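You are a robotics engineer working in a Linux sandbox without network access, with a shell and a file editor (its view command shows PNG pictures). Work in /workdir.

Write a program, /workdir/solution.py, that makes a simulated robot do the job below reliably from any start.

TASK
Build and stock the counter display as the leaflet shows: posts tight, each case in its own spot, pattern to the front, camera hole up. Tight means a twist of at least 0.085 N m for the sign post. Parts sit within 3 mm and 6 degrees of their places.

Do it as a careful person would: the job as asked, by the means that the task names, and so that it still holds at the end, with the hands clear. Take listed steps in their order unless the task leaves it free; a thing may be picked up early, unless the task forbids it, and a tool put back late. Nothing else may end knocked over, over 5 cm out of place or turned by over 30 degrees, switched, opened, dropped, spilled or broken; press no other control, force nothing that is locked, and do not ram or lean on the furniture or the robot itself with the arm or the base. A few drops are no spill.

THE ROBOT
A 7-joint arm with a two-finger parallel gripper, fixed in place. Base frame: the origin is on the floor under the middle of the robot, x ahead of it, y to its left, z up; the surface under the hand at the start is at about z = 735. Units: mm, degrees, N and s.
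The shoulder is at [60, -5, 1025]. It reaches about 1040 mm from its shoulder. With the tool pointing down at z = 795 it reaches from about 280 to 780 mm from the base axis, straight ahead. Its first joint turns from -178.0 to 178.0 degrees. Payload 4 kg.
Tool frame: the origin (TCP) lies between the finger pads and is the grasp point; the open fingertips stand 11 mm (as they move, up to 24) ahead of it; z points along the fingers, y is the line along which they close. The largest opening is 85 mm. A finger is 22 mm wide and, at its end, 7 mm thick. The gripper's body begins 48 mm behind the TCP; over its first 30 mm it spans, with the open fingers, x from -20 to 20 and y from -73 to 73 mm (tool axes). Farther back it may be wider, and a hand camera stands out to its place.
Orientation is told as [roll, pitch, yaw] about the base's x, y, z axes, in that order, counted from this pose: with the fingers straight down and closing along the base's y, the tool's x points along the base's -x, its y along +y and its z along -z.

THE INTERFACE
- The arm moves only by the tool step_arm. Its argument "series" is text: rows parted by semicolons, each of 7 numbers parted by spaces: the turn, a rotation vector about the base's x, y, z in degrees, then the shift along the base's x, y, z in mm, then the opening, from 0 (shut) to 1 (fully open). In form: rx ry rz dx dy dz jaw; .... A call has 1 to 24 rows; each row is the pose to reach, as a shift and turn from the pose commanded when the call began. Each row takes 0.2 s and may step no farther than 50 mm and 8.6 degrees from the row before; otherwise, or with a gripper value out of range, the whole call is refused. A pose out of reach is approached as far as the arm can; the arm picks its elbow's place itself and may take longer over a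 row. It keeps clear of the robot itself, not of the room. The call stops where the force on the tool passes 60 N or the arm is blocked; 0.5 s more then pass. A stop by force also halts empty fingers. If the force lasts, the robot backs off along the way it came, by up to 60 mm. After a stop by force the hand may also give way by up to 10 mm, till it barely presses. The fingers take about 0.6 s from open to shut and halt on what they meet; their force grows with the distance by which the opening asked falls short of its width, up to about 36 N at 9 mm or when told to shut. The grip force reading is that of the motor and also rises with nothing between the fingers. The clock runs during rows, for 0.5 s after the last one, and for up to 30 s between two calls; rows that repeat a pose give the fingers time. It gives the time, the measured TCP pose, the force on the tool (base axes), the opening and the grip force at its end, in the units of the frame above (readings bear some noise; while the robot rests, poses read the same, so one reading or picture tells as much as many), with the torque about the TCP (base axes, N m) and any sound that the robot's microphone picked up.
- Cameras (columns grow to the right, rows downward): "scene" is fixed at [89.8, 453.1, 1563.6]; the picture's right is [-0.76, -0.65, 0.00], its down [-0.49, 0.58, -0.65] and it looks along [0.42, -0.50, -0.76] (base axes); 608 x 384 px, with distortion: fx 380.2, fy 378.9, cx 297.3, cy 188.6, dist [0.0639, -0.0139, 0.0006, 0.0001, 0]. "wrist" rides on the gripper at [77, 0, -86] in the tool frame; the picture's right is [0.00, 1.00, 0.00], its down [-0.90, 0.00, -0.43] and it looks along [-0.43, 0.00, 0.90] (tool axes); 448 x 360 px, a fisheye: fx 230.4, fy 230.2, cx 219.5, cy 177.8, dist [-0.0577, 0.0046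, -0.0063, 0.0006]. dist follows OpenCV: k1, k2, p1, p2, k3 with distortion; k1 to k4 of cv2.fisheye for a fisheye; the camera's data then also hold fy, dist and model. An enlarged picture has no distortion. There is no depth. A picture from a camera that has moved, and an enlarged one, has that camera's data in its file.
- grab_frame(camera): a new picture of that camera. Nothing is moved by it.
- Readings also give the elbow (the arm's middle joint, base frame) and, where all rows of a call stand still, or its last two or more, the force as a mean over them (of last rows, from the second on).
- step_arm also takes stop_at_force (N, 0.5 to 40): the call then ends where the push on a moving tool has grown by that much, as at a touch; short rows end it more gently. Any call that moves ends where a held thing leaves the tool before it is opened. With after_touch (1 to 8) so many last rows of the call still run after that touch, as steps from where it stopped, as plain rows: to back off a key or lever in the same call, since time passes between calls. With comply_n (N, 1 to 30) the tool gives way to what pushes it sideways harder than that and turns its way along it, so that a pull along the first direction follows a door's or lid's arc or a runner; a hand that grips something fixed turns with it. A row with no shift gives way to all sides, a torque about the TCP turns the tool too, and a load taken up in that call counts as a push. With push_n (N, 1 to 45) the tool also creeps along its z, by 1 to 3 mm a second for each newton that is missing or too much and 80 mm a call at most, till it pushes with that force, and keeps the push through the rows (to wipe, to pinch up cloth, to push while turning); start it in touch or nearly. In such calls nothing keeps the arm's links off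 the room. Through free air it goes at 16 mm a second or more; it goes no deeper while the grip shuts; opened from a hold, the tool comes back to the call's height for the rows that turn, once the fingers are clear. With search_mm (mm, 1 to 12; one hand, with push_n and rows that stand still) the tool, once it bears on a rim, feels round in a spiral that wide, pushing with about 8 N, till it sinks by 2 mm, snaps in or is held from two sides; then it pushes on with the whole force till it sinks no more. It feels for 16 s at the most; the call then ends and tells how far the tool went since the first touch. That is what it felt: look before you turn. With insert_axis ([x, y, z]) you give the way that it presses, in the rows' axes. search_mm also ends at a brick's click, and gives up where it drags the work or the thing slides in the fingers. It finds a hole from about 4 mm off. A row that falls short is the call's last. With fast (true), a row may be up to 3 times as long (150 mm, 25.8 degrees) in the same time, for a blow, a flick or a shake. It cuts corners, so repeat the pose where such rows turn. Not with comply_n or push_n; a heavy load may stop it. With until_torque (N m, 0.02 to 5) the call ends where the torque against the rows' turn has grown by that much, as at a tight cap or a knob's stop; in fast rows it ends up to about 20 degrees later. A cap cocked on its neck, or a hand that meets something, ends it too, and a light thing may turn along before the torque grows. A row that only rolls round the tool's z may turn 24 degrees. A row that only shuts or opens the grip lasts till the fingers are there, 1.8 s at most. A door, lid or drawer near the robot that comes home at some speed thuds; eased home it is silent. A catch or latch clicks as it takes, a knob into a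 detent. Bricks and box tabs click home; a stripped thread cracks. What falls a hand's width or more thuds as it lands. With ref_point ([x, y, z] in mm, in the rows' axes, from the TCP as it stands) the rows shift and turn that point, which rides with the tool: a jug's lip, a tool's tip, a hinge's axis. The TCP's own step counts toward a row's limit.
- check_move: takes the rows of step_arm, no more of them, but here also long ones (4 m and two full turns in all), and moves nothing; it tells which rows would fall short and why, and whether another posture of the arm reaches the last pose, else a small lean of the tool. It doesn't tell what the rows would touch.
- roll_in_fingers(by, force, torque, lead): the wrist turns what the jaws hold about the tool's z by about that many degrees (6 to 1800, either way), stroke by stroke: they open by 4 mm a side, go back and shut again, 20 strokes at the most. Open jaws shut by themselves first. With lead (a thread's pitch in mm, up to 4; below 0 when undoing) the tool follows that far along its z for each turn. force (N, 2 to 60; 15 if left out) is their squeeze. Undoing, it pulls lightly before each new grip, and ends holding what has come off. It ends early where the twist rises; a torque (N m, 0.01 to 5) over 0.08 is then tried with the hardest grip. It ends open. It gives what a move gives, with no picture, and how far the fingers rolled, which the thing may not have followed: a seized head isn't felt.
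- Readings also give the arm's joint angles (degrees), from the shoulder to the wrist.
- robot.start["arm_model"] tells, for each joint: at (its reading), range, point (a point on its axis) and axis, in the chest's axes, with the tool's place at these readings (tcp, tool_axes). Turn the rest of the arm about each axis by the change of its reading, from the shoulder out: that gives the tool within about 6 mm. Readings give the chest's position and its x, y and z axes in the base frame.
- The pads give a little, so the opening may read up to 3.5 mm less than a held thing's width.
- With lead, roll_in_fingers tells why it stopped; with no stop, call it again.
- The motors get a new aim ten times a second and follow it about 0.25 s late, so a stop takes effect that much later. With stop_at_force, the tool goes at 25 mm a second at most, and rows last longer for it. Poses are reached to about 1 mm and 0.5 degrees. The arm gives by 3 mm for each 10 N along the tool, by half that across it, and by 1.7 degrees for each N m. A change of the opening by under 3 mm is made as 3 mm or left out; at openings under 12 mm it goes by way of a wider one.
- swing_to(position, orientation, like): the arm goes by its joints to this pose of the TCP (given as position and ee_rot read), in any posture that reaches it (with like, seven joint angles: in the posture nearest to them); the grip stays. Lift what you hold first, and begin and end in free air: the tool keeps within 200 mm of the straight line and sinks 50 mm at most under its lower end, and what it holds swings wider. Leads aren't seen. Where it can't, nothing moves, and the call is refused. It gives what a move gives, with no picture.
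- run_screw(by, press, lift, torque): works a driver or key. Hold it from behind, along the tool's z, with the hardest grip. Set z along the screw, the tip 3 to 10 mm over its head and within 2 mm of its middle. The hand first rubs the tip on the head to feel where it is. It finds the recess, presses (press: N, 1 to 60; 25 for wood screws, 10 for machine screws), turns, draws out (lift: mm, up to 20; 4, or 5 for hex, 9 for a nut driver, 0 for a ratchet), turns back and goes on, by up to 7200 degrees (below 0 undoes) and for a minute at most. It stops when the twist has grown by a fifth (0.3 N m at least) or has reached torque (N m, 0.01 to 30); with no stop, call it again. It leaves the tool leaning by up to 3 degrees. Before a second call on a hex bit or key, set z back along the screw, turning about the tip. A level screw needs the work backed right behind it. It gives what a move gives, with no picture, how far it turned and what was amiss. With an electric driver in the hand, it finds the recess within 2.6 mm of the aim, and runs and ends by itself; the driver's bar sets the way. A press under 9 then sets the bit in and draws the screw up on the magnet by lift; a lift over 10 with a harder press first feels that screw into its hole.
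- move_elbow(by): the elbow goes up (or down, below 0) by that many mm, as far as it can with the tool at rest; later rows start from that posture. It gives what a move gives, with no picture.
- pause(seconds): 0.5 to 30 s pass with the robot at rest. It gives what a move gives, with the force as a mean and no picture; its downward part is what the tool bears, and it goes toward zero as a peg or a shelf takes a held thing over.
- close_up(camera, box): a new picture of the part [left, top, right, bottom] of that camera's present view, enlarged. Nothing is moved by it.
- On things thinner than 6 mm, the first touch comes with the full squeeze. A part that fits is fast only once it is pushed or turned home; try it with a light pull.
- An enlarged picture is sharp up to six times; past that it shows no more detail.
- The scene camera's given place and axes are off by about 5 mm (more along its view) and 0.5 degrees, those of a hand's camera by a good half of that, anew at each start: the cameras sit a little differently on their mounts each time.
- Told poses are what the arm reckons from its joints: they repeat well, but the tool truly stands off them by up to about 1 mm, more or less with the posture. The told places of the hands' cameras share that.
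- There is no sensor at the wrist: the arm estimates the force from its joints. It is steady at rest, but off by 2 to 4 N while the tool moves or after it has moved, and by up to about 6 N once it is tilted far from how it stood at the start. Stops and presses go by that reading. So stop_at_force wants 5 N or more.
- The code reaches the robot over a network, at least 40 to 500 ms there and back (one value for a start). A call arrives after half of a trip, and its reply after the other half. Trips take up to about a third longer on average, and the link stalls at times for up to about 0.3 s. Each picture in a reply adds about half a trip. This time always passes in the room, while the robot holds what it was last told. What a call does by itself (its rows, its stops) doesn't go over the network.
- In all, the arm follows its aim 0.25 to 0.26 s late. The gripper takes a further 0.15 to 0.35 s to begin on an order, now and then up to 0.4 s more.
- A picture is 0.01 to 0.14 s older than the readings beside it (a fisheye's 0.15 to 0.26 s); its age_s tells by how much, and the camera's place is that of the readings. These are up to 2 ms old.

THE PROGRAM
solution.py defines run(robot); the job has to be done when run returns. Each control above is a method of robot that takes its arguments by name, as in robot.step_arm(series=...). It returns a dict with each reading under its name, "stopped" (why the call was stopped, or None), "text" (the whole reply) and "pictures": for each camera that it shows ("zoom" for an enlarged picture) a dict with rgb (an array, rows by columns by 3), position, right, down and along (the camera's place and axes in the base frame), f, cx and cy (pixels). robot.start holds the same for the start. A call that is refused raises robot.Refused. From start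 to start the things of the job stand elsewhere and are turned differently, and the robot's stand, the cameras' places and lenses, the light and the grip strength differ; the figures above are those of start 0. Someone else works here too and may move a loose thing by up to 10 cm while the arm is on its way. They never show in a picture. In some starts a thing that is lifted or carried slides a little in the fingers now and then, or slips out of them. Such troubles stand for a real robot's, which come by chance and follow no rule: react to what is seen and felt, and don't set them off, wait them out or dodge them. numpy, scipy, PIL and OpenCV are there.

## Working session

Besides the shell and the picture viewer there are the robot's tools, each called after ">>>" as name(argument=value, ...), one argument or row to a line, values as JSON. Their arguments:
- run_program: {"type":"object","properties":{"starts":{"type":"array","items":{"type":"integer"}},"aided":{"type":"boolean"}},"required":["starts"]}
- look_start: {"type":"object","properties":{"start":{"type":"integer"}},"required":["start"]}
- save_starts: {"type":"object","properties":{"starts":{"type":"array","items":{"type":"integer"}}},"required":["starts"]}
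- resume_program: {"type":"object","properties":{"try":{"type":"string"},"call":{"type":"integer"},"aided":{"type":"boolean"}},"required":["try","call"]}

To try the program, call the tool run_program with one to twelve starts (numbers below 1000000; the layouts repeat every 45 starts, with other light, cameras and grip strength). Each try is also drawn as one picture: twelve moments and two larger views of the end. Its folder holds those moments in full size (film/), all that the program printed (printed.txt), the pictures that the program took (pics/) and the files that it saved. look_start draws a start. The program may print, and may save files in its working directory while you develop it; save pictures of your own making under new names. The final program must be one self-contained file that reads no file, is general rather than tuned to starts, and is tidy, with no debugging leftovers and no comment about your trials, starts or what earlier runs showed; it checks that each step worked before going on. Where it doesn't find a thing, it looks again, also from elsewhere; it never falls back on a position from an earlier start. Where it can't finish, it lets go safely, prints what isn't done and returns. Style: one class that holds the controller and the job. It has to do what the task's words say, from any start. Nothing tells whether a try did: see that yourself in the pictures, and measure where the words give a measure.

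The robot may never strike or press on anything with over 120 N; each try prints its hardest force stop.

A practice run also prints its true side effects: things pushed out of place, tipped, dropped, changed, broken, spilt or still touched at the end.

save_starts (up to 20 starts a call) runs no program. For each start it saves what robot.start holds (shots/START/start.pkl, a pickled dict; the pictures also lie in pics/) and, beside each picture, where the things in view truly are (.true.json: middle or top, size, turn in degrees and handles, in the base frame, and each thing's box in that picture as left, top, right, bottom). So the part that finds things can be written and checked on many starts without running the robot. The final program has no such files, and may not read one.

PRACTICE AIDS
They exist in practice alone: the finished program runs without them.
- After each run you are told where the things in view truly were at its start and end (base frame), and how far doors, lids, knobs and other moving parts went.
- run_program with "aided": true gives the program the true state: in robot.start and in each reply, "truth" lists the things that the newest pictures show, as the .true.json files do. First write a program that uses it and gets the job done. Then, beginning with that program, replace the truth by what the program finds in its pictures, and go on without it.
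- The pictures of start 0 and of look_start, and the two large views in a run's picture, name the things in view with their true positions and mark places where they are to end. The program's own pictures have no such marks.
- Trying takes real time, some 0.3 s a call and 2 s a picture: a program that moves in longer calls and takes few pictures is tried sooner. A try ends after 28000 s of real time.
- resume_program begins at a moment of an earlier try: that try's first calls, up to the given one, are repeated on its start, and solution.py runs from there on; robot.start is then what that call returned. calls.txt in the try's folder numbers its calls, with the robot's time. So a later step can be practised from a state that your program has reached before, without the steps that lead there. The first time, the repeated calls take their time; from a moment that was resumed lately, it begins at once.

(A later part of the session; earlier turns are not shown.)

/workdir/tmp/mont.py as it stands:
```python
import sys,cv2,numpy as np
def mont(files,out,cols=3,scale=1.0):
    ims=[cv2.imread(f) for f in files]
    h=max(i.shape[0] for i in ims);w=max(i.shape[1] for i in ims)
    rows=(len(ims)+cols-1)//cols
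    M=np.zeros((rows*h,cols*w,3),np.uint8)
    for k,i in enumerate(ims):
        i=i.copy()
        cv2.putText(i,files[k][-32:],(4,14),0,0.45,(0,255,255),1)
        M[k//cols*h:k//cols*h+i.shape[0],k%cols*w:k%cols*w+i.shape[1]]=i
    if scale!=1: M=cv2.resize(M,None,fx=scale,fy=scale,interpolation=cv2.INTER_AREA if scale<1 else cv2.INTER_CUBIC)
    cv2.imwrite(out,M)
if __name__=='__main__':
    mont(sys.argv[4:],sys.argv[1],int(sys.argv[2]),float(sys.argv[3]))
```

View /workdir/tmp/a.png

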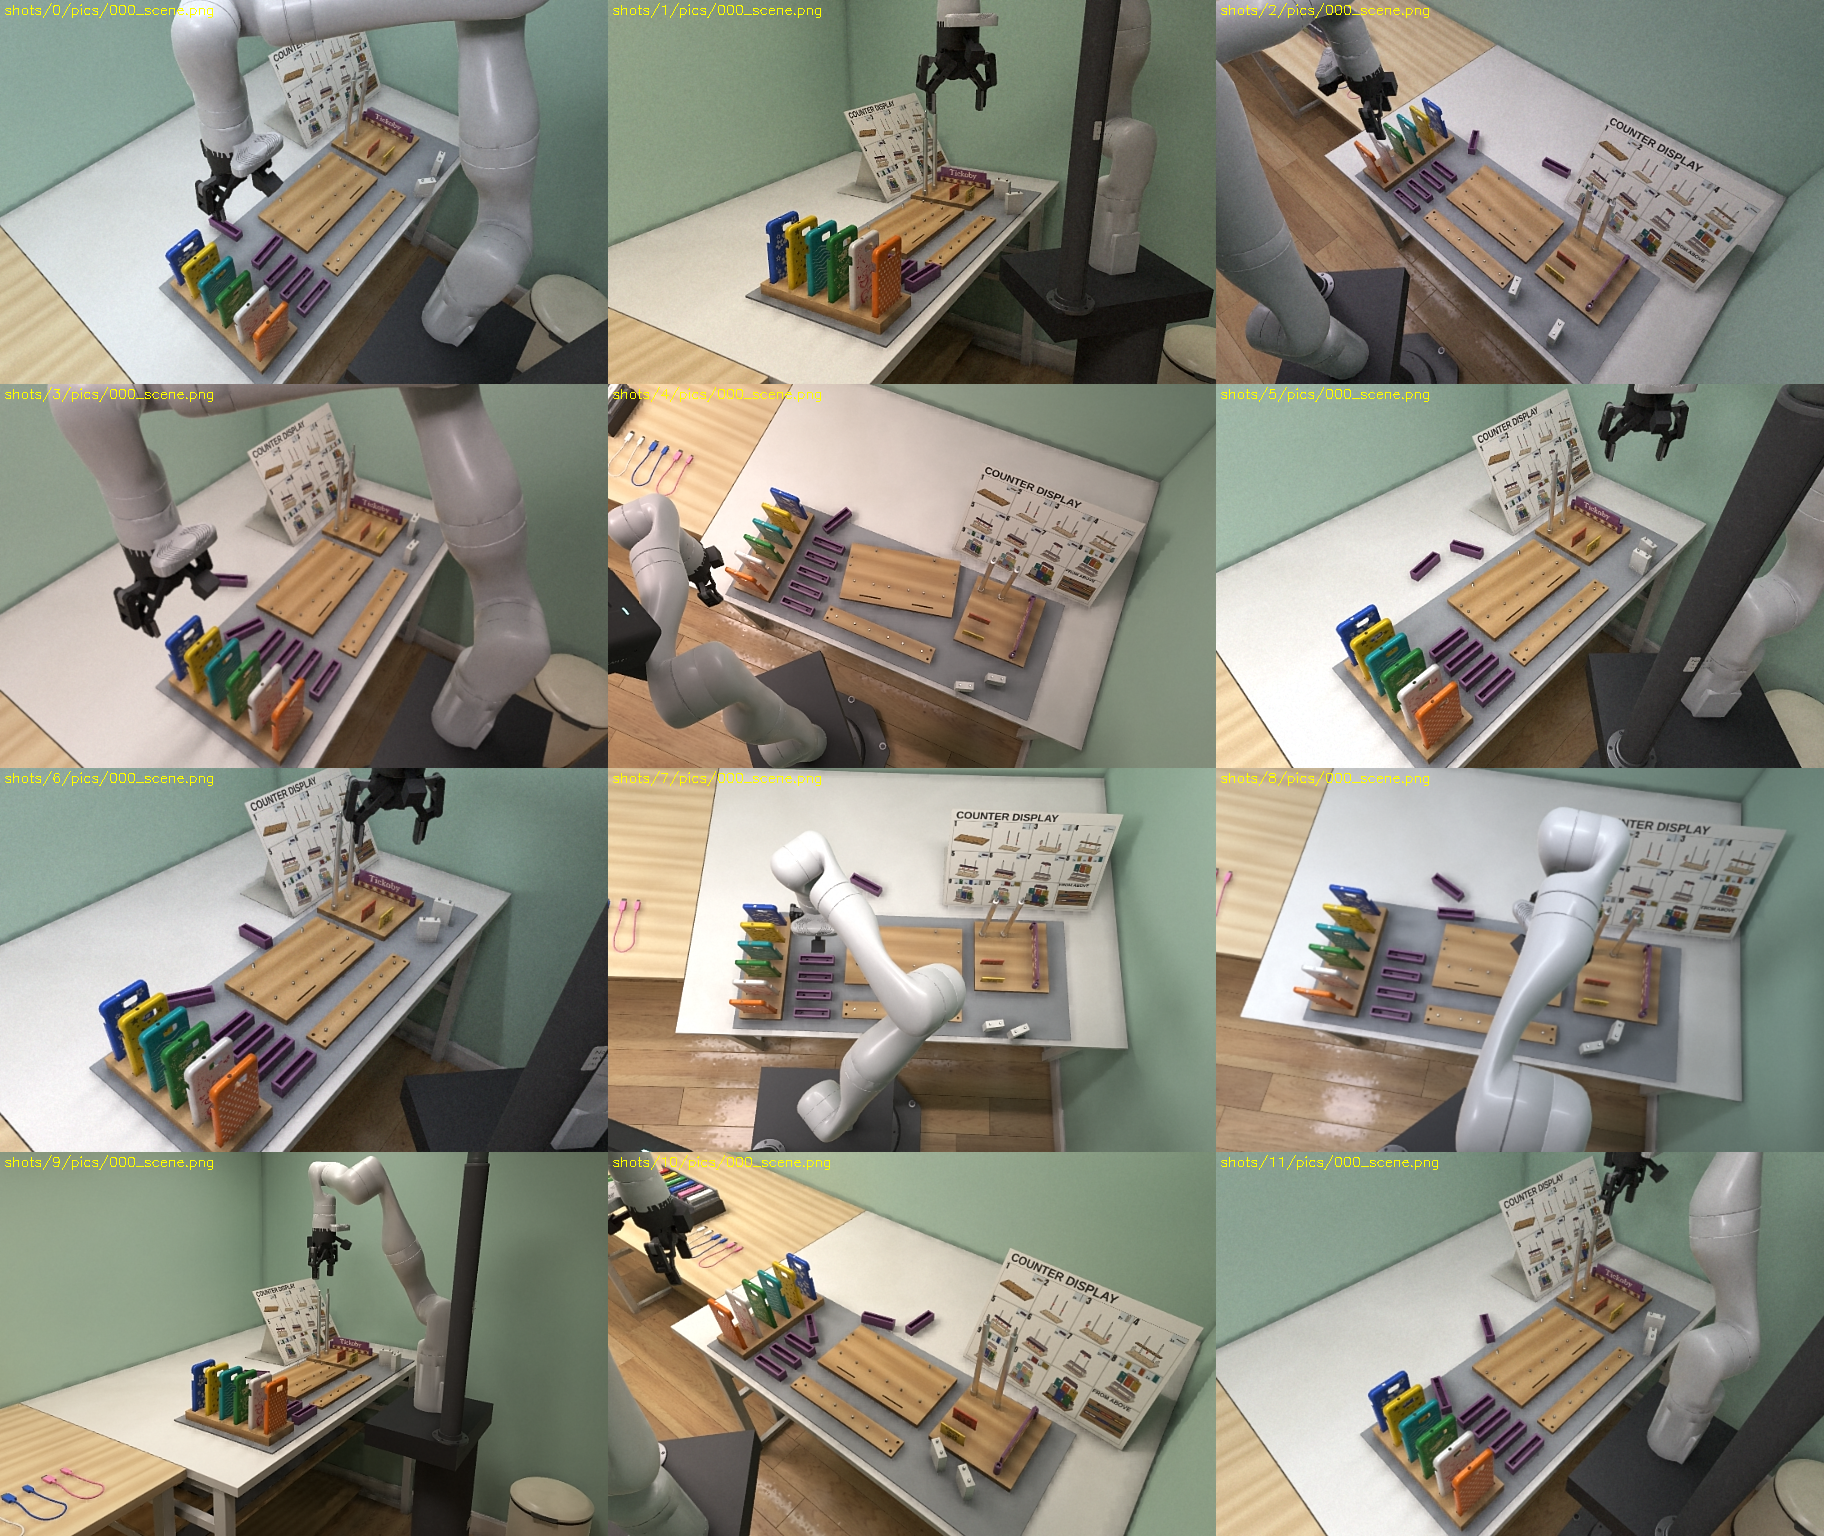

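View /workdir/tmp/b.png

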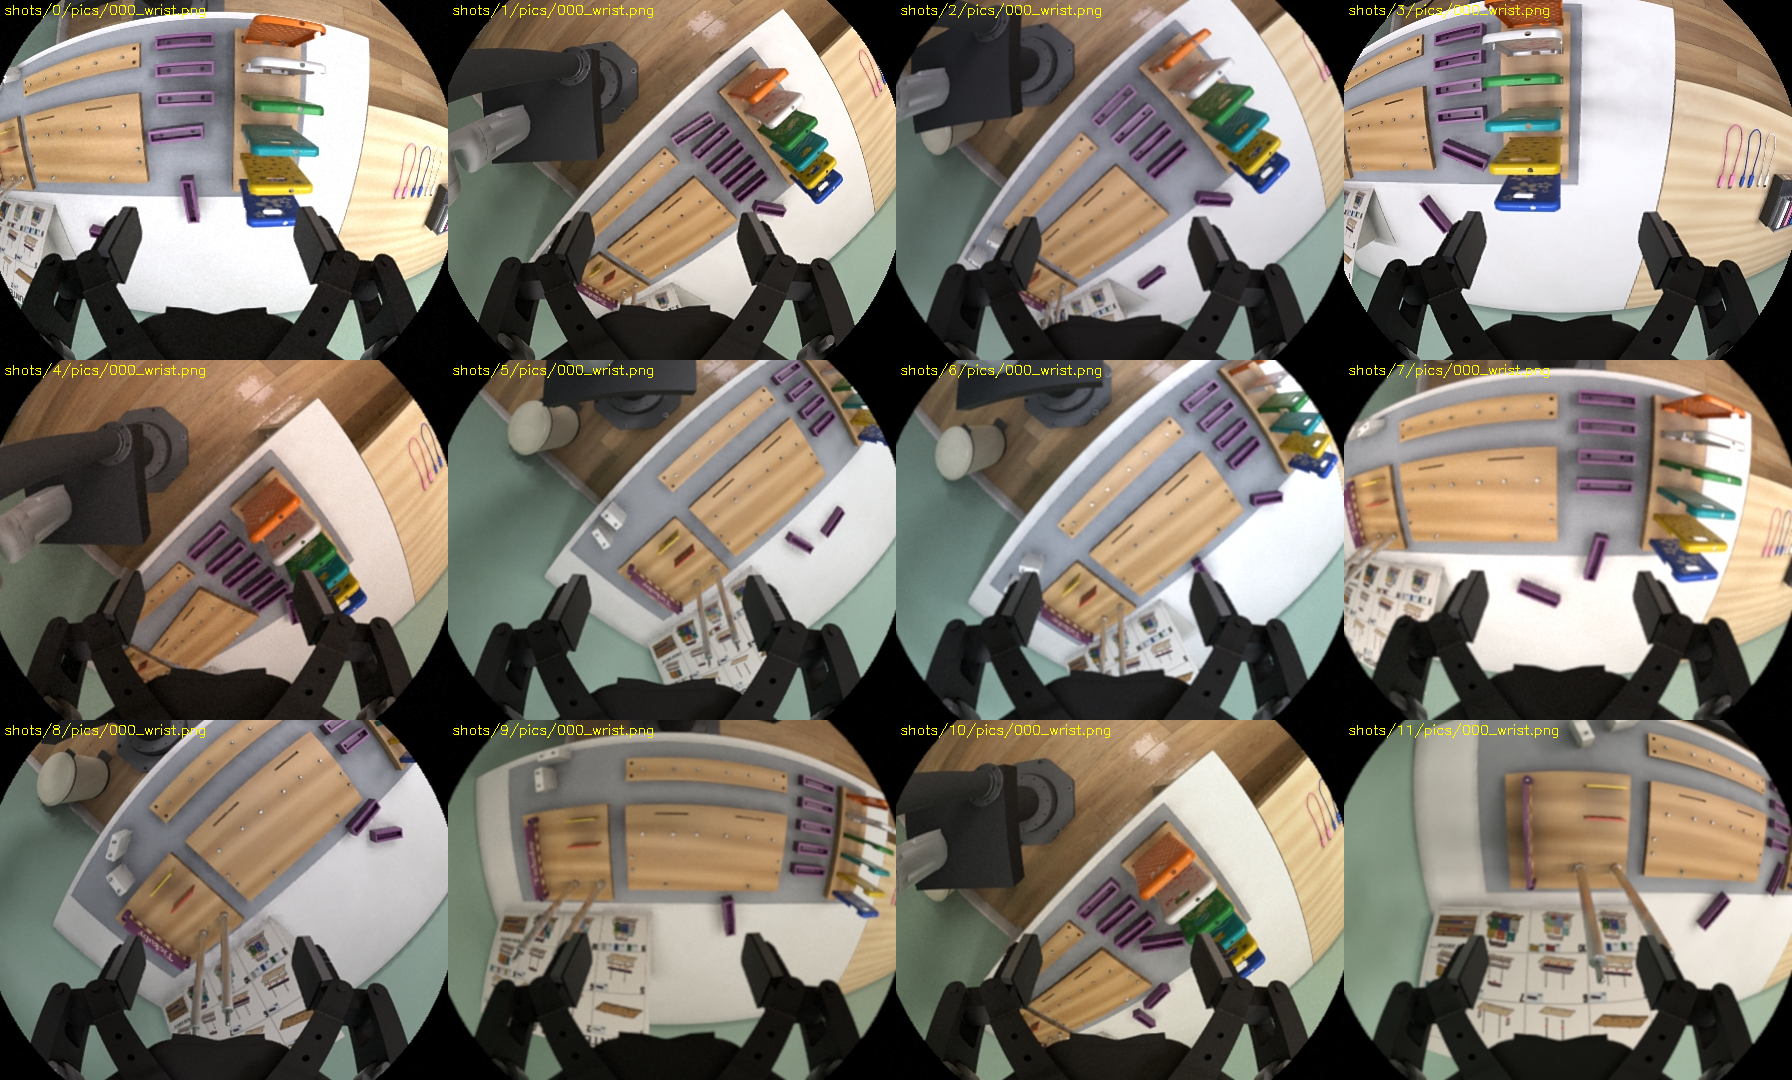

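```bash
cd /workdir; python3 -c "
import json,pickle,numpy as np
for s in range(20):
    T={}
    st=pickle.load(open(f'shots/{s}/start.pkl','rb'))
    L=[]
    for c in ['scene','wrist']:
        d=json.load(open(f'shots/{s}/pics/000_{c}.true.json'))
        for t in d['things']:
            k=(t['name'],tuple(t['centre']))
            T[k]=t
    print('== start',s,st['position'],st['ee_rot'],st['joint angles'],st['chest position'], st['pictures']['scene']['position'],st['pictures']['wrist']['f'], st['pictures']['wrist']['rgb'].shape,st['pictures']['scene']['rgb'].shape)
    if s<6:
      for k,t in sorted(T.items()): print('   ',t['name'],t['centre'],t['size'],t['yaw'],t['tilt'],{a:b for a,b in t.items() if a not in ('name','centre','size','yaw','tilt','box')})
    else:
      for k,t in sorted(T.items()):
        if 'plinth' in k[0] or 'shelf' in k[0] or 'sign' in k[0] or 'post' in k[0]: print('   ',t['name'],t['centre'],t['yaw'])
"
```

```text
== start 0 [441.5, 199.9, 1048.3] [0.0, 0.0, 0.0] [0.2, 21.6, -39.7, 84.5, 13.9, 78.8, 139.4] [0.2, 0.1, 1024.8] [  89.8  453.1 1563.6] 230.4 (360, 448, 3) (384, 608, 3)
    display plinth [475.0, -95.0, 756.0] [320.0, 170.0, 30.0] -90.0 0 {'foot_top_z': [741.0, 771.0]}
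    display shelf [320.0, -95.0, 749.0] [320.0, 46.0, 17.0] -90.0 0 {'foot_top_z': [741.0, 758.0]}
    header sign [485.0, -450.0, 782.0] [185.0, 15.0, 50.0] 0.0 0 {'foot_top_z': [757.0, 807.0]}
    orange dotted phone case [303.0, 280.0, 822.0] [86.0, 149.0, 12.0] -90.0 92 {'foot_top_z': [747.0, 896.0]}
    purple case holder [305.0, 145.0, 754.0] [95.0, 24.0, 26.0] -90.0 0 {'foot_top_z': [741.0, 767.0]}
    purple case holder [355.0, 145.0, 754.0] [95.0, 24.0, 26.0] -90.0 0 {'foot_top_z': [741.0, 767.0]}
    purple case holder [405.0, 145.0, 754.0] [95.0, 24.0, 26.0] -90.0 0 {'foot_top_z': [741.0, 767.0]}
    purple case holder [466.0, 127.0, 754.0] [95.0, 24.0, 26.0] 95.0 0 {'foot_top_z': [741.0, 767.0]}
    purple case holder [707.0, -73.0, 748.0] [95.0, 24.0, 26.0] 80.0 0 {'foot_top_z': [735.0, 761.0]}
    red offer card [460.0, -335.0, 770.0] [60.0, 3.0, 46.0] -90.0 0 {'foot_top_z': [747.0, 793.0]}
    teal wave phone case [453.0, 280.0, 822.0] [86.0, 149.0, 12.0] -90.0 92 {'foot_top_z': [747.0, 896.0]}
    white heart phone case [353.0, 280.0, 822.0] [86.0, 149.0, 12.0] -90.0 92 {'foot_top_z': [747.0, 896.0]}
    white riser [270.0, -295.0, 774.0] [18.0, 46.0, 67.0] -40.0 0 {'foot_top_z': [741.0, 808.0]}
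    white riser [285.0, -403.0, 774.0] [18.0, 46.0, 67.0] -167.0 0 {'foot_top_z': [741.0, 808.0]}
    yellow price card [410.0, -335.0, 770.0] [60.0, 3.0, 46.0] -90.0 0 {'foot_top_z': [747.0, 793.0]}
    yellow star phone case [503.0, 280.0, 822.0] [86.0, 149.0, 12.0] -90.0 92 {'foot_top_z': [747.0, 896.0]}
== start 1 [61.9, 371.2, 1119.3] [0.0, 0.0, 0.1] [88.3, 7.8, -1.5, 84.6, 0.2, 87.6, 90.4] [0.2, -0.2, 1024.8] [-838.2  701.3 1291.4] 230.4 (360, 448, 3) (384, 608, 3)
    display plinth [371.0, 379.0, 756.0] [320.0, 170.0, 30.0] -45.0 0 {'foot_top_z': [741.0, 771.0]}
    display shelf [260.0, 270.0, 749.0] [320.0, 46.0, 17.0] -45.0 0 {'foot_top_z': [741.0, 758.0]}
    header sign [627.0, 133.0, 782.0] [185.0, 15.0, 50.0] 45.0 0 {'foot_top_z': [757.0, 807.0]}
    orange dotted phone case [-15.0, 525.0, 822.0] [86.0, 149.0, 12.0] -45.0 92 {'foot_top_z': [747.0, 896.0]}
    purple case holder [90.0, 425.0, 754.0] [95.0, 24.0, 26.0] 125.0 0 {'foot_top_z': [741.0, 767.0]}
    purple case holder [117.0, 465.0, 754.0] [95.0, 24.0, 26.0] -45.0 0 {'foot_top_z': [741.0, 767.0]}
    purple case holder [153.0, 501.0, 754.0] [95.0, 24.0, 26.0] -45.0 0 {'foot_top_z': [741.0, 767.0]}
    purple case holder [188.0, 536.0, 754.0] [95.0, 24.0, 26.0] -45.0 0 {'foot_top_z': [741.0, 767.0]}
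    purple case holder [224.0, 571.0, 754.0] [95.0, 24.0, 26.0] -45.0 0 {'foot_top_z': [741.0, 767.0]}
    red offer card [529.0, 197.0, 770.0] [60.0, 3.0, 46.0] -45.0 0 {'foot_top_z': [747.0, 793.0]}
    teal wave phone case [92.0, 630.0, 822.0] [86.0, 149.0, 12.0] -45.0 92 {'foot_top_z': [747.0, 896.0]}
    white heart phone case [21.0, 560.0, 822.0] [86.0, 149.0, 12.0] -45.0 92 {'foot_top_z': [747.0, 896.0]}
    white riser [397.0, 69.0, 774.0] [18.0, 46.0, 67.0] 0.0 0 {'foot_top_z': [741.0, 808.0]}
    white riser [510.0, 52.0, 774.0] [18.0, 46.0, 67.0] -52.0 0 {'foot_top_z': [741.0, 808.0]}
    yellow price card [493.0, 162.0, 770.0] [60.0, 3.0, 46.0] -45.0 0 {'foot_top_z': [747.0, 793.0]}
    yellow star phone case [128.0, 665.0, 822.0] [86.0, 149.0, 12.0] -45.0 92 {'foot_top_z': [747.0, 896.0]}
== start 2 [174.0, 425.7, 1084.3] [0.0, 0.0, 0.0] [75.4, 17.7, 0.7, 78.1, -0.2, 84.2, 105.4] [0.0, -0.1, 1024.7] [ 438.3 -197.1 1675.6] 230.4 (360, 448, 3) (384, 608, 3)
    display plinth [438.0, 375.0, 756.0] [320.0, 170.0, 30.0] -45.0 0 {'foot_top_z': [741.0, 771.0]}
    display shelf [329.0, 265.0, 749.0] [320.0, 46.0, 17.0] -45.0 0 {'foot_top_z': [741.0, 758.0]}
    header sign [697.0, 131.0, 782.0] [185.0, 15.0, 50.0] 45.0 0 {'foot_top_z': [757.0, 807.0]}
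    orange dotted phone case [51.0, 518.0, 822.0] [86.0, 149.0, 12.0] -45.0 92 {'foot_top_z': [747.0, 896.0]}
    purple case holder [148.0, 424.0, 754.0] [95.0, 24.0, 26.0] -45.0 0 {'foot_top_z': [741.0, 767.0]}
    purple case holder [184.0, 460.0, 754.0] [95.0, 24.0, 26.0] -45.0 0 {'foot_top_z': [741.0, 767.0]}
    purple case holder [219.0, 495.0, 754.0] [95.0, 24.0, 26.0] -45.0 0 {'foot_top_z': [741.0, 767.0]}
    purple case holder [255.0, 530.0, 754.0] [95.0, 24.0, 26.0] -45.0 0 {'foot_top_z': [741.0, 767.0]}
    purple case holder [349.0, 652.0, 753.0] [95.0, 24.0, 26.0] -99.0 7 {'foot_top_z': [735.0, 771.0]}
    red offer card [598.0, 194.0, 770.0] [60.0, 3.0, 46.0] -45.0 0 {'foot_top_z': [747.0, 793.0]}
    teal wave phone case [158.0, 624.0, 822.0] [86.0, 149.0, 12.0] -45.0 92 {'foot_top_z': [747.0, 896.0]}
    white heart phone case [87.0, 553.0, 822.0] [86.0, 149.0, 12.0] -45.0 92 {'foot_top_z': [747.0, 896.0]}
    white riser [457.0, 125.0, 774.0] [18.0, 46.0, 67.0] -25.0 0 {'foot_top_z': [741.0, 808.0]}
    white riser [547.0, 16.0, 774.0] [18.0, 46.0, 67.0] -38.0 0 {'foot_top_z': [741.0, 808.0]}
    yellow price card [562.0, 159.0, 770.0] [60.0, 3.0, 46.0] -45.0 0 {'foot_top_z': [747.0, 793.0]}
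    yellow star phone case [193.0, 660.0, 822.0] [86.0, 149.0, 12.0] -45.0 92 {'foot_top_z': [747.0, 896.0]}
== start 3 [482.4, 249.7, 1045.1] [0.0, 0.0, 0.1] [16.4, 27.4, -23.3, 73.2, 10.6, 81.6, 141.0] [-0.1, 0.0, 1024.8] [ 121.5  459.4 1485.5] 230.4 (360, 448, 3) (384, 608, 3)
    display plinth [483.0, -170.0, 756.0] [320.0, 170.0, 30.0] -90.0 0 {'foot_top_z': [741.0, 771.0]}
    display shelf [315.0, -177.0, 749.0] [320.0, 46.0, 17.0] -89.0 0 {'foot_top_z': [741.0, 758.0]}
    header sign [491.0, -525.0, 782.0] [185.0, 15.0, 50.0] 0.0 0 {'foot_top_z': [757.0, 807.0]}
    orange dotted phone case [313.0, 206.0, 822.0] [86.0, 149.0, 12.0] -90.0 92 {'foot_top_z': [747.0, 896.0]}
    purple case holder [314.0, 71.0, 754.0] [95.0, 24.0, 26.0] -90.0 0 {'foot_top_z': [741.0, 767.0]}
    purple case holder [364.0, 70.0, 754.0] [95.0, 24.0, 26.0] -90.0 0 {'foot_top_z': [741.0, 767.0]}
    purple case holder [414.0, 70.0, 754.0] [95.0, 24.0, 26.0] -90.0 0 {'foot_top_z': [741.0, 767.0]}
    purple case holder [464.0, 70.0, 754.0] [95.0, 24.0, 26.0] -90.0 0 {'foot_top_z': [741.0, 767.0]}
    purple case holder [687.0, -45.0, 748.0] [95.0, 24.0, 26.0] -151.0 0 {'foot_top_z': [735.0, 761.0]}
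    red offer card [467.0, -410.0, 770.0] [60.0, 3.0, 46.0] -90.0 0 {'foot_top_z': [747.0, 793.0]}
    teal wave phone case [463.0, 205.0, 822.0] [86.0, 149.0, 12.0] -90.0 92 {'foot_top_z': [747.0, 896.0]}
    white heart phone case [363.0, 205.0, 822.0] [86.0, 149.0, 12.0] -90.0 92 {'foot_top_z': [747.0, 896.0]}
    white riser [320.0, -399.0, 774.0] [18.0, 46.0, 67.0] -5.0 0 {'foot_top_z': [741.0, 808.0]}
    white riser [362.0, -522.0, 774.0] [18.0, 46.0, 67.0] 4.0 0 {'foot_top_z': [741.0, 808.0]}
    yellow price card [417.0, -410.0, 770.0] [60.0, 3.0, 46.0] -90.0 0 {'foot_top_z': [747.0, 793.0]}
    yellow star phone case [513.0, 204.0, 822.0] [86.0, 149.0, 12.0] -90.0 92 {'foot_top_z': [747.0, 896.0]}
== start 4 [24.1, 375.3, 1068.0] [0.0, -0.1, 0.0] [95.0, 9.4, -0.4, 92.1, 0.1, 78.5, 84.6] [0.0, 0.0, 1024.9] [ 284.2 -125.2 2151.3] 230.4 (360, 448, 3) (384, 608, 3)
    display plinth [444.0, 317.0, 756.0] [320.0, 170.0, 30.0] -33.0 0 {'foot_top_z': [741.0, 771.0]}
    display shelf [329.0, 194.0, 749.0] [320.0, 46.0, 17.0] -45.0 0 {'foot_top_z': [741.0, 758.0]}
    header sign [697.0, 60.0, 782.0] [185.0, 15.0, 50.0] 45.0 0 {'foot_top_z': [757.0, 807.0]}
    orange dotted phone case [51.0, 447.0, 822.0] [86.0, 149.0, 12.0] -45.0 92 {'foot_top_z': [747.0, 896.0]}
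    purple case holder [148.0, 354.0, 754.0] [95.0, 24.0, 26.0] -45.0 0 {'foot_top_z': [741.0, 767.0]}
    purple case holder [184.0, 389.0, 754.0] [95.0, 24.0, 26.0] -45.0 0 {'foot_top_z': [741.0, 767.0]}
    purple case holder [219.0, 424.0, 754.0] [95.0, 24.0, 26.0] -45.0 0 {'foot_top_z': [741.0, 767.0]}
    purple case holder [255.0, 460.0, 754.0] [95.0, 24.0, 26.0] -45.0 0 {'foot_top_z': [741.0, 767.0]}
    purple case holder [290.0, 495.0, 754.0] [95.0, 24.0, 26.0] -45.0 0 {'foot_top_z': [741.0, 767.0]}
    red offer card [598.0, 124.0, 770.0] [60.0, 3.0, 46.0] -45.0 0 {'foot_top_z': [747.0, 793.0]}
    teal wave phone case [158.0, 553.0, 822.0] [86.0, 149.0, 12.0] -45.0 92 {'foot_top_z': [747.0, 896.0]}
    white heart phone case [87.0, 483.0, 822.0] [86.0, 149.0, 12.0] -45.0 92 {'foot_top_z': [747.0, 896.0]}
    white riser [483.0, -26.0, 774.0] [18.0, 46.0, 67.0] 63.0 0 {'foot_top_z': [741.0, 808.0]}
    white riser [566.0, -40.0, 774.0] [18.0, 46.0, 67.0] 56.0 0 {'foot_top_z': [741.0, 808.0]}
    yellow price card [562.0, 88.0, 770.0] [60.0, 3.0, 46.0] -45.0 0 {'foot_top_z': [747.0, 793.0]}
    yellow star phone case [193.0, 589.0, 822.0] [86.0, 149.0, 12.0] -45.0 92 {'foot_top_z': [747.0, 896.0]}
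== start 5 [342.1, 156.0, 1137.6] [-0.1, 0.0, 0.1] [16.8, 1.5, -12.3, 88.3, 0.3, 90.3, 151.0] [-0.0, -0.1, 1024.8] [-358.2  396.9 1537.1] 230.4 (360, 448, 3) (384, 608, 3)
    display plinth [368.0, 375.0, 756.0] [320.0, 170.0, 30.0] -45.0 0 {'foot_top_z': [741.0, 771.0]}
    display shelf [258.0, 265.0, 749.0] [320.0, 46.0, 17.0] -45.0 0 {'foot_top_z': [741.0, 758.0]}
    header sign [626.0, 131.0, 782.0] [185.0, 15.0, 50.0] 45.0 0 {'foot_top_z': [757.0, 807.0]}
    orange dotted phone case [-19.0, 518.0, 822.0] [86.0, 149.0, 12.0] -45.0 92 {'foot_top_z': [747.0, 896.0]}
    purple case holder [78.0, 424.0, 754.0] [95.0, 24.0, 26.0] -45.0 0 {'foot_top_z': [741.0, 767.0]}
    purple case holder [113.0, 460.0, 754.0] [95.0, 24.0, 26.0] -45.0 0 {'foot_top_z': [741.0, 767.0]}
    purple case holder [148.0, 495.0, 754.0] [95.0, 24.0, 26.0] -45.0 0 {'foot_top_z': [741.0, 767.0]}
    purple case holder [184.0, 530.0, 754.0] [95.0, 24.0, 26.0] -45.0 0 {'foot_top_z': [741.0, 767.0]}
    purple case holder [444.0, 618.0, 748.0] [95.0, 24.0, 26.0] 147.0 0 {'foot_top_z': [735.0, 761.0]}
    red offer card [527.0, 194.0, 770.0] [60.0, 3.0, 46.0] -45.0 0 {'foot_top_z': [747.0, 793.0]}
    teal wave phone case [87.0, 624.0, 822.0] [86.0, 149.0, 12.0] -45.0 92 {'foot_top_z': [747.0, 896.0]}
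    white heart phone case [16.0, 553.0, 822.0] [86.0, 149.0, 12.0] -45.0 92 {'foot_top_z': [747.0, 896.0]}
    white riser [429.0, 45.0, 774.0] [18.0, 46.0, 67.0] 132.0 0 {'foot_top_z': [741.0, 808.0]}
    white riser [472.0, 17.0, 774.0] [18.0, 46.0, 67.0] -61.0 0 {'foot_top_z': [741.0, 808.0]}
    yellow price card [491.0, 159.0, 770.0] [60.0, 3.0, 46.0] -45.0 0 {'foot_top_z': [747.0, 793.0]}
    yellow star phone case [122.0, 660.0, 822.0] [86.0, 149.0, 12.0] -45.0 92 {'foot_top_z': [747.0, 896.0]}
== start 6 [353.7, 241.2, 1099.4] [0.0, 0.0, 0.0] [26.5, 9.9, -15.5, 86.1, 2.6, 84.3, 138.0] [-0.0, -0.0, 1024.8] [-322.5  456.2 1420.5] 230.4 (360, 448, 3) (384, 608, 3)
    display plinth [471.0, 358.0, 756.0] -45.0
    display shelf [362.0, 248.0, 749.0] -45.0
    header sign [730.0, 115.0, 782.0] 45.0
== start 7 [449.6, 23.7, 1039.4] [0.0, 0.0, 0.0] [-47.4, 36.3, -86.5, 92.4, 36.4, 85.9, 138.8] [-0.0, 0.1, 1024.8] [  41.7 -161.7 2136.3] 230.4 (360, 448, 3) (384, 608, 3)
    display plinth [475.0, -145.0, 756.0] -90.0
    display shelf [320.0, -145.0, 749.0] -90.0
    header sign [485.0, -500.0, 782.0] 0.0
== start 8 [455.0, 297.7, 1069.7] [0.1, -0.1, 0.0] [31.6, 25.9, -8.9, 69.0, 3.9, 85.3, 140.1] [0.1, -0.1, 1025.0] [ 210.8  100.  1825.7] 230.4 (360, 448, 3) (384, 608, 3)
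    display plinth [403.0, 410.0, 756.0] -45.0
    display shelf [293.0, 301.0, 749.0] -45.0
    header sign [661.0, 166.0, 782.0] 45.0
== start 9 [457.8, -38.1, 1094.3] [-0.1, 0.1, 0.0] [49.0, 32.6, 93.9, 85.7, -32.6, 95.7, -138.1] [0.0, 0.0, 1024.6] [-414.3 1410.9 1344.8] 230.4 (360, 448, 3) (384, 608, 3)
    display plinth [483.0, 45.0, 756.0] -90.0
    display shelf [328.0, 46.0, 749.0] -90.0
    header sign [490.0, -310.0, 782.0] 0.0
== start 10 [71.5, 421.3, 1053.1] [0.0, 0.0, 0.0] [87.3, 15.8, -1.2, 86.5, 0.3, 77.7, 91.4] [0.1, 0.0, 1024.8] [ 429.9 -358.9 1573.9] 230.4 (360, 448, 3) (384, 608, 3)
    display plinth [474.0, 339.0, 756.0] -45.0
    display shelf [364.0, 230.0, 749.0] -45.0
    header sign [732.0, 95.0, 782.0] 45.0
== start 11 [455.3, -297.4, 1037.6] [-0.1, -0.1, 0.1] [-23.2, 26.6, 22.8, 74.9, -10.1, 80.3, -134.4] [0.1, 0.1, 1024.7] [ -26.3  574.8 1528.3] 230.4 (360, 448, 3) (384, 608, 3)
    display plinth [425.0, 5.0, 756.0] -90.0
    display shelf [270.0, 5.0, 749.0] -90.0
    header sign [435.0, -350.0, 782.0] 0.0
== start 12 [367.1, 277.1, 1042.3] [0.0, 0.0, 0.0] [36.0, 15.4, -7.8, 89.4, 2.1, 75.4, 136.0] [0.1, -0.0, 1024.9] [-347.1  387.8 1570.6] 230.4 (360, 448, 3) (384, 608, 3)
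    display plinth [332.0, 410.0, 756.0] -45.0
    display shelf [223.0, 301.0, 749.0] -45.0
    header sign [590.0, 166.0, 782.0] 45.0
== start 13 [544.1, 136.1, 1069.6] [0.0, 0.0, 0.0] [-9.2, 33.9, -48.4, 66.1, 24.6, 89.9, 146.1] [-0.2, 0.1, 1024.8] [   4.9 -573.6 1609.3] 230.4 (360, 448, 3) (384, 608, 3)
    display plinth [475.0, -95.0, 756.0] -90.0
    display shelf [320.0, -95.0, 749.0] -90.0
    header sign [485.0, -450.0, 782.0] 0.0
== start 14 [376.4, 7.0, 1142.5] [0.2, -0.1, 0.3] [-112.1, -27.4, -71.8, 87.2, -26.6, 100.9, -142.7] [0.1, -0.2, 1024.7] [ 331.2  -60.6 1835.4] 230.4 (360, 448, 3) (384, 608, 3)
    display plinth [480.0, 279.0, 756.0] -45.0
    display shelf [370.0, 170.0, 749.0] -45.0
    header sign [738.0, 35.0, 782.0] 45.0
== start 15 [439.1, -137.6, 1134.3] [-0.1, 0.0, 0.0] [3.2, 12.7, 31.0, 77.2, -6.5, 91.8, -153.1] [-0.0, -0.0, 1024.7] [ 116.3 -242.4 1858.9] 230.4 (360, 448, 3) (384, 608, 3)
    display plinth [425.0, -145.0, 756.0] -90.0
    display shelf [294.0, -152.0, 749.0] -91.0
    header sign [435.0, -500.0, 782.0] 0.0
== start 16 [411.8, 89.3, 1143.2] [-0.1, 0.2, -0.1] [-16.1, 9.3, -36.7, 80.4, 5.6, 92.3, 159.8] [0.0, 0.1, 1024.9] [-294.6  347.6 1543.5] 230.4 (360, 448, 3) (384, 608, 3)
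    display plinth [439.0, 316.0, 756.0] -45.0
    display shelf [329.0, 206.0, 749.0] -45.0
    header sign [697.0, 71.0, 782.0] 45.0
== start 17 [445.2, 311.4, 1042.5] [0.0, 0.1, 0.0] [35.3, 26.4, -5.8, 72.9, 2.6, 80.9, 139.1] [0.0, -0.1, 1024.9] [ -33.6  874.1 1567.5] 230.4 (360, 448, 3) (384, 608, 3)
    display plinth [475.0, -95.0, 756.0] -90.0
    display shelf [327.0, -124.0, 749.0] -97.0
    header sign [485.0, -450.0, 782.0] 0.0
== start 18 [267.2, 265.0, 1132.8] [0.0, 0.0, -0.1] [51.3, 3.0, -0.5, 87.5, 0.0, 89.5, 128.1] [0.1, -0.0, 1024.8] [-322.7  424.9 1459.7] 230.4 (360, 448, 3) (384, 608, 3)
    display plinth [441.0, 383.0, 756.0] -45.0
    display shelf [332.0, 273.0, 749.0] -45.0
    header sign [700.0, 139.0, 782.0] 45.0
== start 19 [422.7, 181.3, 1103.3] [0.0, 0.0, 0.0] [-4.3, 17.0, -42.6, 80.4, 11.4, 86.9, 142.3] [-0.0, -0.0, 1024.8] [ 293.3   -1.9 1796.5] 230.4 (360, 448, 3) (384, 608, 3)
    display plinth [403.0, 339.0, 756.0] -45.0
    display shelf [293.0, 230.0, 749.0] -45.0
    header sign [661.0, 95.0, 782.0] 45.0
```

```bash
cd /workdir; cat > solution.py <<'E'
import numpy as np, os, sys, pickle
from scipy.spatial.transform import Rotation as Rot
R0=np.diag([-1.,1,-1])
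def Rof(e): return Rot.from_euler('xyz',e,degrees=True).as_matrix()@R0
class C:
    def __init__(s,robot):
        s.r=robot; s.last=robot.start; s.p=np.array(s.last['position']); s.R=Rof(s.last['ee_rot']); s.jaw=1.
    def go(s,p,R=None,jaw=None,**k):
        p=np.array(p,float); R=s.R if R is None else R
        if jaw is not None: s.jaw=jaw
        rv=Rot.from_matrix(R@s.R.T).as_rotvec(degrees=True); d=p-s.p
        n=int(max(1,np.ceil(np.linalg.norm(d)/40),np.ceil(np.linalg.norm(rv)/8)))
        rows=[np.r_[rv*i/n,d*i/n,s.jaw] for i in range(1,n+1)]
        s.last=s.r.step_arm(series=';'.join(' '.join('%.3f'%v for v in r) for r in rows),**k)
        s.p,s.R=p,R
        print(s.last['text']); print(list(s.last.keys()), list(s.last['pictures']))
def run(robot):
    print(os.getcwd(), os.listdir('.'), os.path.exists('/workdir/tmp'), sys.version)
    c=C(robot)
    c.go([430,-100,1150])
    c.go([500,-310,1120],Rof([0,-25,0]))
    r=robot.grab_frame(camera='wrist'); print(r['text'])
    for b in ([100,40,340,240],[140,60,220,120]):
        r=robot.close_up(camera='wrist',box=b); print(r['text']); print({k:(v if k!='rgb' else v.shape) for k,v in r['pictures']['zoom'].items()})
E
```

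```text
(no output)
```

>>> run_program(
  starts=[9],
  aided=true,
)

```text
start 9: the program ran to its end; ended at 4 s after 5 calls; force stops 0; side effects: none; picture: runs/003_start9/film.png
truly, at the start (base frame, mm): display plinth middle [483.0, 45.0, 756.0], turned -90.0 degrees; white riser middle [278.0, -253.0, 774.0], turned 179.0 degrees; white riser middle [325.0, -273.0, 774.0], turned 96.0 degrees; display shelf middle [328.0, 46.0, 749.0], turned -90.0 degrees; header sign middle [490.0, -310.0, 782.0], turned 0.0 degrees; yellow price card middle [416.0, -194.0, 770.0], turned -90.0 degrees; red offer card middle [466.0, -195.0, 770.0], turned -90.0 degrees; purple case holder middle [314.0, 286.0, 754.0], turned -90.0 degrees; teal wave phone case middle [463.0, 420.0, 822.0], turned -90.0 degrees; purple case holder middle [364.0, 286.0, 754.0], turned -90.0 degrees; orange dotted phone case middle [313.0, 421.0, 822.0], turned -90.0 degrees; purple case holder middle [414.0, 286.0, 754.0], turned -90.0 degrees; yellow star phone case middle [513.0, 420.0, 822.0], turned -90.0 degrees; purple case holder middle [464.0, 285.0, 754.0], turned -90.0 degrees; white heart phone case middle [363.0, 421.0, 822.0], turned -90.0 degrees; purple case holder middle [514.0, 285.0, 754.0], turned -90.0 degrees
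truly, at the end (base frame, mm): display plinth middle [483.0, 45.0, 756.0], turned -90.0 degrees; white riser middle [278.0, -253.0, 774.0], turned 179.0 degrees; white riser middle [325.0, -273.0, 774.0], turned 96.0 degrees; display shelf middle [328.0, 46.0, 749.0], turned -90.0 degrees; header sign middle [490.0, -310.0, 782.0], turned 0.0 degrees; yellow price card middle [416.0, -194.0, 770.0], turned -90.0 degrees; red offer card middle [466.0, -195.0, 770.0], turned -90.0 degrees; purple case holder middle [314.0, 286.0, 754.0], turned -90.0 degrees; teal wave phone case middle [463.0, 420.0, 822.0], turned -90.0 degrees; purple case holder middle [364.0, 286.0, 754.0], turned -90.0 degrees; orange dotted phone case middle [313.0, 421.0, 822.0], turned -90.0 degrees; purple case holder middle [414.0, 286.0, 754.0], turned -90.0 degrees; yellow star phone case middle [513.0, 420.0, 822.0], turned -90.0 degrees; purple case holder middle [464.0, 285.0, 754.0], turned -90.0 degrees; white heart phone case middle [363.0, 421.0, 822.0], turned -90.0 degrees; purple case holder middle [514.0, 285.0, 754.0], turned -90.0 degrees
/workdir/runs/003_start9 ['.link', 'solution.py', 'printed.txt', 'pics'] True 3.13.15 (main, Aug  5 2026, 12:25:43) [GCC 15.3.0]
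clock: 1.1
position: [430.2, -100.2, 1150.2]
ee_rot: [0.0, 0.0, 0.1]
contact_force: [-0.2, -1.2, -1.2]
ft_torque: [0.31, 0.12, 0.02]
grip_width: 85.3
grip_force: 0.0
joint angles: [41.3, 26.8, 93.8, 78.5, -27.4, 102.0, -133.2]
elbow: [215.0, 120.2, 1396.9]
joints allow a turn about the tool's z of: [60.0, -330.0]
chest position: [0.0, 0.0, 1024.6]
chest axes: [[1.0, 0.0, 0.0], [0.0, 1.0, 0.0], [0.0, 0.0, 1.0]]
['stopped', 'text', 'clock', 'position', 'ee_rot', 'contact_force', 'ft_torque', 'grip_width', 'grip_force', 'joint angles', 'elbow', "joints allow a turn about the tool's z of", 'chest position', 'chest axes', 'truth', 'pictures'] []
clock: 3.7
position: [500.4, -309.5, 1120.3]
ee_rot: [0.0, -25.0, -0.3]
contact_force: [-0.3, -4.1, -0.6]
ft_torque: [0.65, -0.16, 0.37]
grip_width: 85.3
grip_force: 0.0
joint angles: [-0.4, 28.8, 75.1, 79.3, -51.6, 84.6, -107.4]
elbow: [267.7, -10.9, 1391.1]
joints allow a turn about the tool's z of: [70.0, -300.0]
chest position: [0.0, 0.0, 1024.6]
chest axes: [[1.0, 0.0, 0.0], [0.0, 1.0, 0.0], [0.0, 0.0, 1.0]]
['stopped', 'text', 'clock', 'position', 'ee_rot', 'contact_force', 'ft_torque', 'grip_width', 'grip_force', 'joint angles', 'elbow', "joints allow a turn about the tool's z of", 'chest position', 'chest axes', 'truth', 'pictures'] []
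taken
1.37 times; it has an f, cx and cy of its own
{'position': array([ 395. , -308.9, 1166. ]), 'right': array([0.0039, 1.    , 0.0011]), 'down': array([ 0.6365, -0.0033,  0.7713]), 'along': array([ 0.7713, -0.0024, -0.6365]), 'f': 314.7, 'cx': 222.6, 'cy': 303.2, 'age_s': 0.214, 'rgb': (448, 448, 3)}
4.73 times; it has an f, cx and cy of its own
{'position': array([ 395.1, -308.9, 1166. ]), 'right': array([0.0039, 1.    , 0.0012]), 'down': array([ 0.6365, -0.0034,  0.7712]), 'along': array([ 0.7712, -0.0023, -0.6365]), 'f': 1088.9, 'cx': 445.2, 'cy': 694.1, 'age_s': 0.201, 'rgb': (448, 448, 3)}
```

```bash
cd /workdir; ls -R runs/003_start9; cat runs/003_start9/calls.txt;  python3 tmp/mont.py tmp/a.png 3 1.3 runs/003_start9/pics/00[1-9]*.png
```

```text
runs/003_start9:
calls.txt
film
film.png
pics
printed.txt
solution.py

runs/003_start9/film:
00_0s.png
01_0s.png
02_0s.png
03_0s.png
04_0s.png
05_0s.png
06_4s.png
07_4s.png
08_4s.png
09_4s.png
10_4s.png
11_4s.png

runs/003_start9/pics:
000_scene.json
000_scene.png
000_wrist.json
000_wrist.png
003_wrist.json
003_wrist.png
004_zoom.json
004_zoom.png
005_zoom.json
005_zoom.png
1 1.1 s step_arm
2 3.7 s step_arm
3 3.7 s grab_frame
4 3.8 s close_up
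5 4.0 s close_up
```

View /workdir/runs/003_start9/film.png

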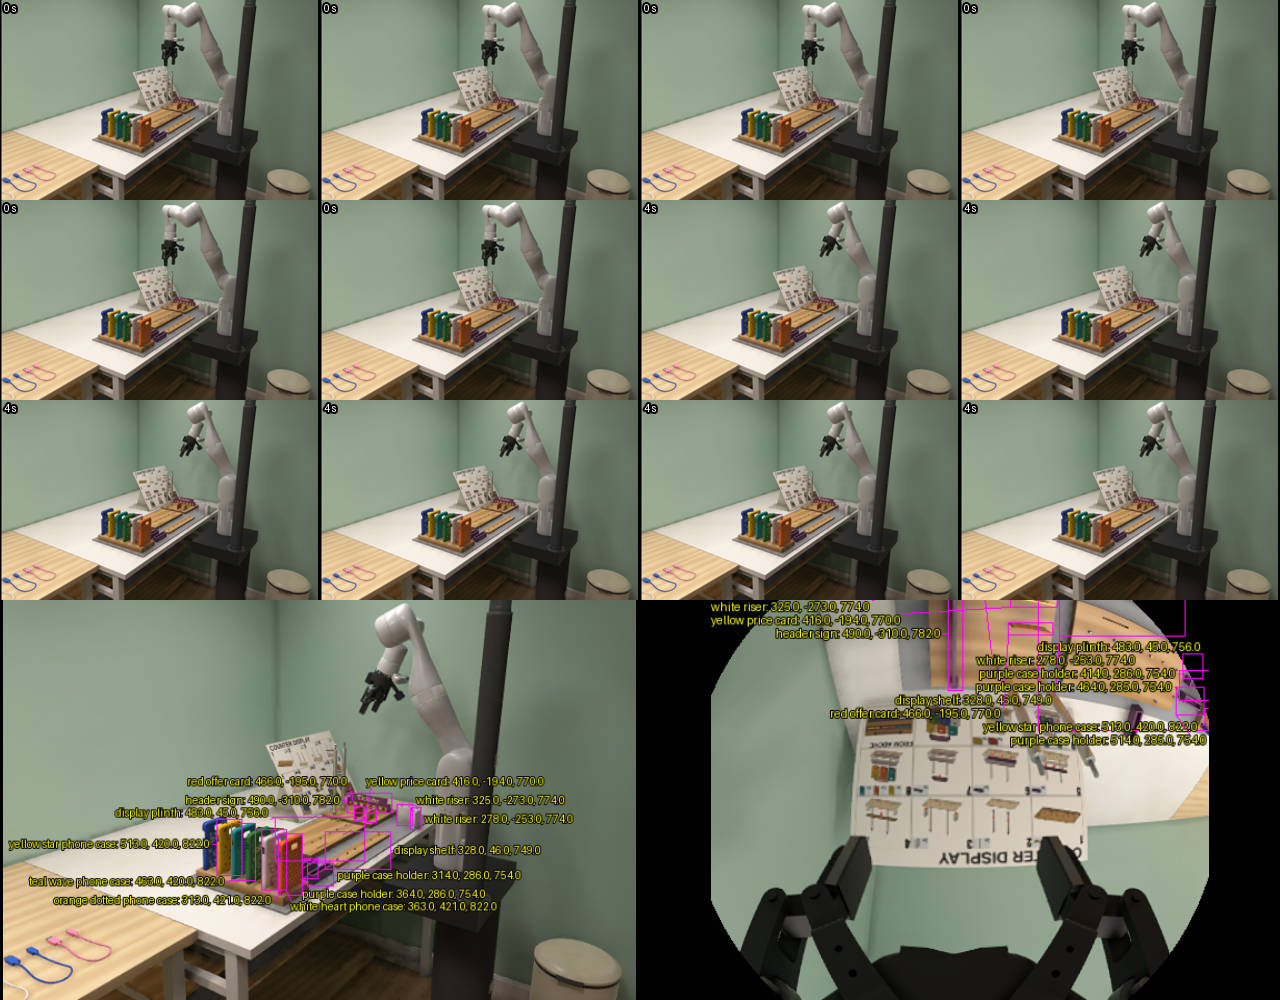

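View /workdir/tmp/a.png

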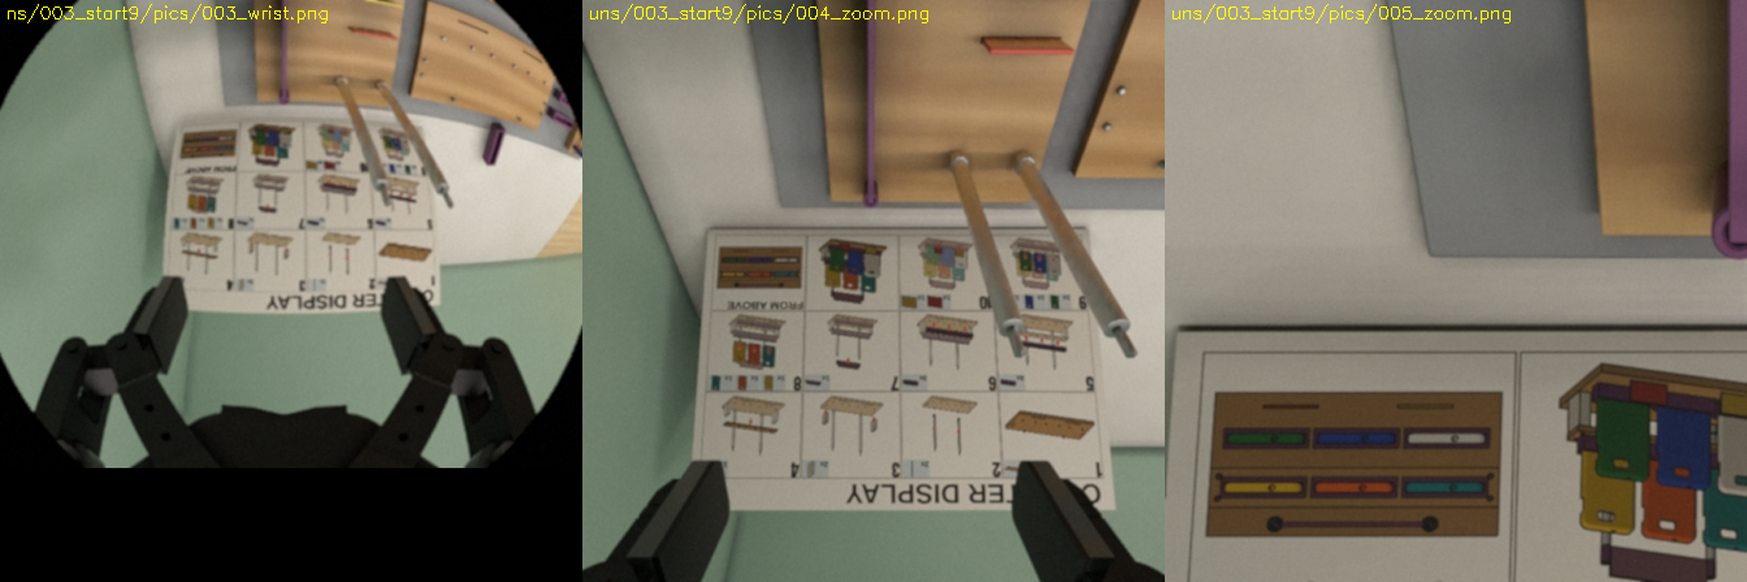

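```bash
cd /workdir; mkdir -p dev; cat > dev/ex.py <<'E'
import numpy as np, os, sys, pickle, cv2
from scipy.spatial.transform import Rotation as Rot
R0=np.diag([-1.,1,-1])
def Rof(e): return Rot.from_euler('xyz',e,degrees=True).as_matrix()@R0
def proj(pic,P):
    P=np.atleast_2d(P)-pic['position']
    c=np.c_[P@pic['right'],P@pic['down'],P@pic['along']]
    r=np.hypot(c[:,0],c[:,1])+1e-9
    if pic.get('model')=='fisheye':
        t=np.arctan2(r,c[:,2]);k=pic['dist']
        s=t*(1+k[0]*t**2+k[1]*t**4+k[2]*t**6+k[3]*t**8)/r
    elif pic.get('model')=='radial':
        k=pic['dist'];q=(r/c[:,2])**2
        s=(1+k[0]*q+k[1]*q*q)/c[:,2]
    else: s=1/c[:,2]
    return np.c_[pic['cx']+pic['f']*s*c[:,0],pic['cy']+pic.get('fy',pic['f'])*s*c[:,1]]
class C:
    def __init__(s,robot):
        s.r=robot; s.last=robot.start; s.p=np.array(s.last['position']); s.R=Rof(s.last['ee_rot']); s.jaw=1.; s.w=None
    def go(s,p,R=None,jaw=None,**k):
        p=np.array(p,float); R=s.R if R is None else R
        if jaw is not None: s.jaw=jaw
        rv=Rot.from_matrix(R@s.R.T).as_rotvec(degrees=True); d=p-s.p
        n=int(max(1,np.ceil(np.linalg.norm(d)/40),np.ceil(np.linalg.norm(rv)/8)))
        rows=[np.r_[rv*i/n,d*i/n,s.jaw] for i in range(1,n+1)]
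        s.last=s.r.step_arm(series=';'.join(' '.join('%.3f'%v for v in r) for r in rows),**k)
        s.p,s.R=p,R
        print(p,s.last['position'],s.last['ee_rot'],s.last['stopped'],s.last['joint angles'])
    def grab(s):
        s.w=s.r.grab_frame(camera='wrist')['pictures']['wrist']; return s.w
    def zoom(s,P,half):
        u,v=proj(s.w,P)[0]
        return s.r.close_up(camera='wrist',box=[int(u-half),int(v-half),int(u+half),int(v+half)])['pictures']['zoom']
E
cat > solution.py <<'E'
import sys; sys.path.insert(0,'/workdir/dev')
from ex import *
def run(robot):
    c=C(robot)
    c.go([430,-100,1150])
    c.go([600,-310,1120],Rof([0,-25,0]))
    c.go([670,-330,1040],Rof([0,-25,0]))
    c.grab()
    for v in (30,95,160,):
        for u in (100,160,220,280,340):
            robot.close_up(camera='wrist',box=[u-45,max(0,v-45),u+45,max(0,v-45)+90])
E
```

```text
(no output)
```

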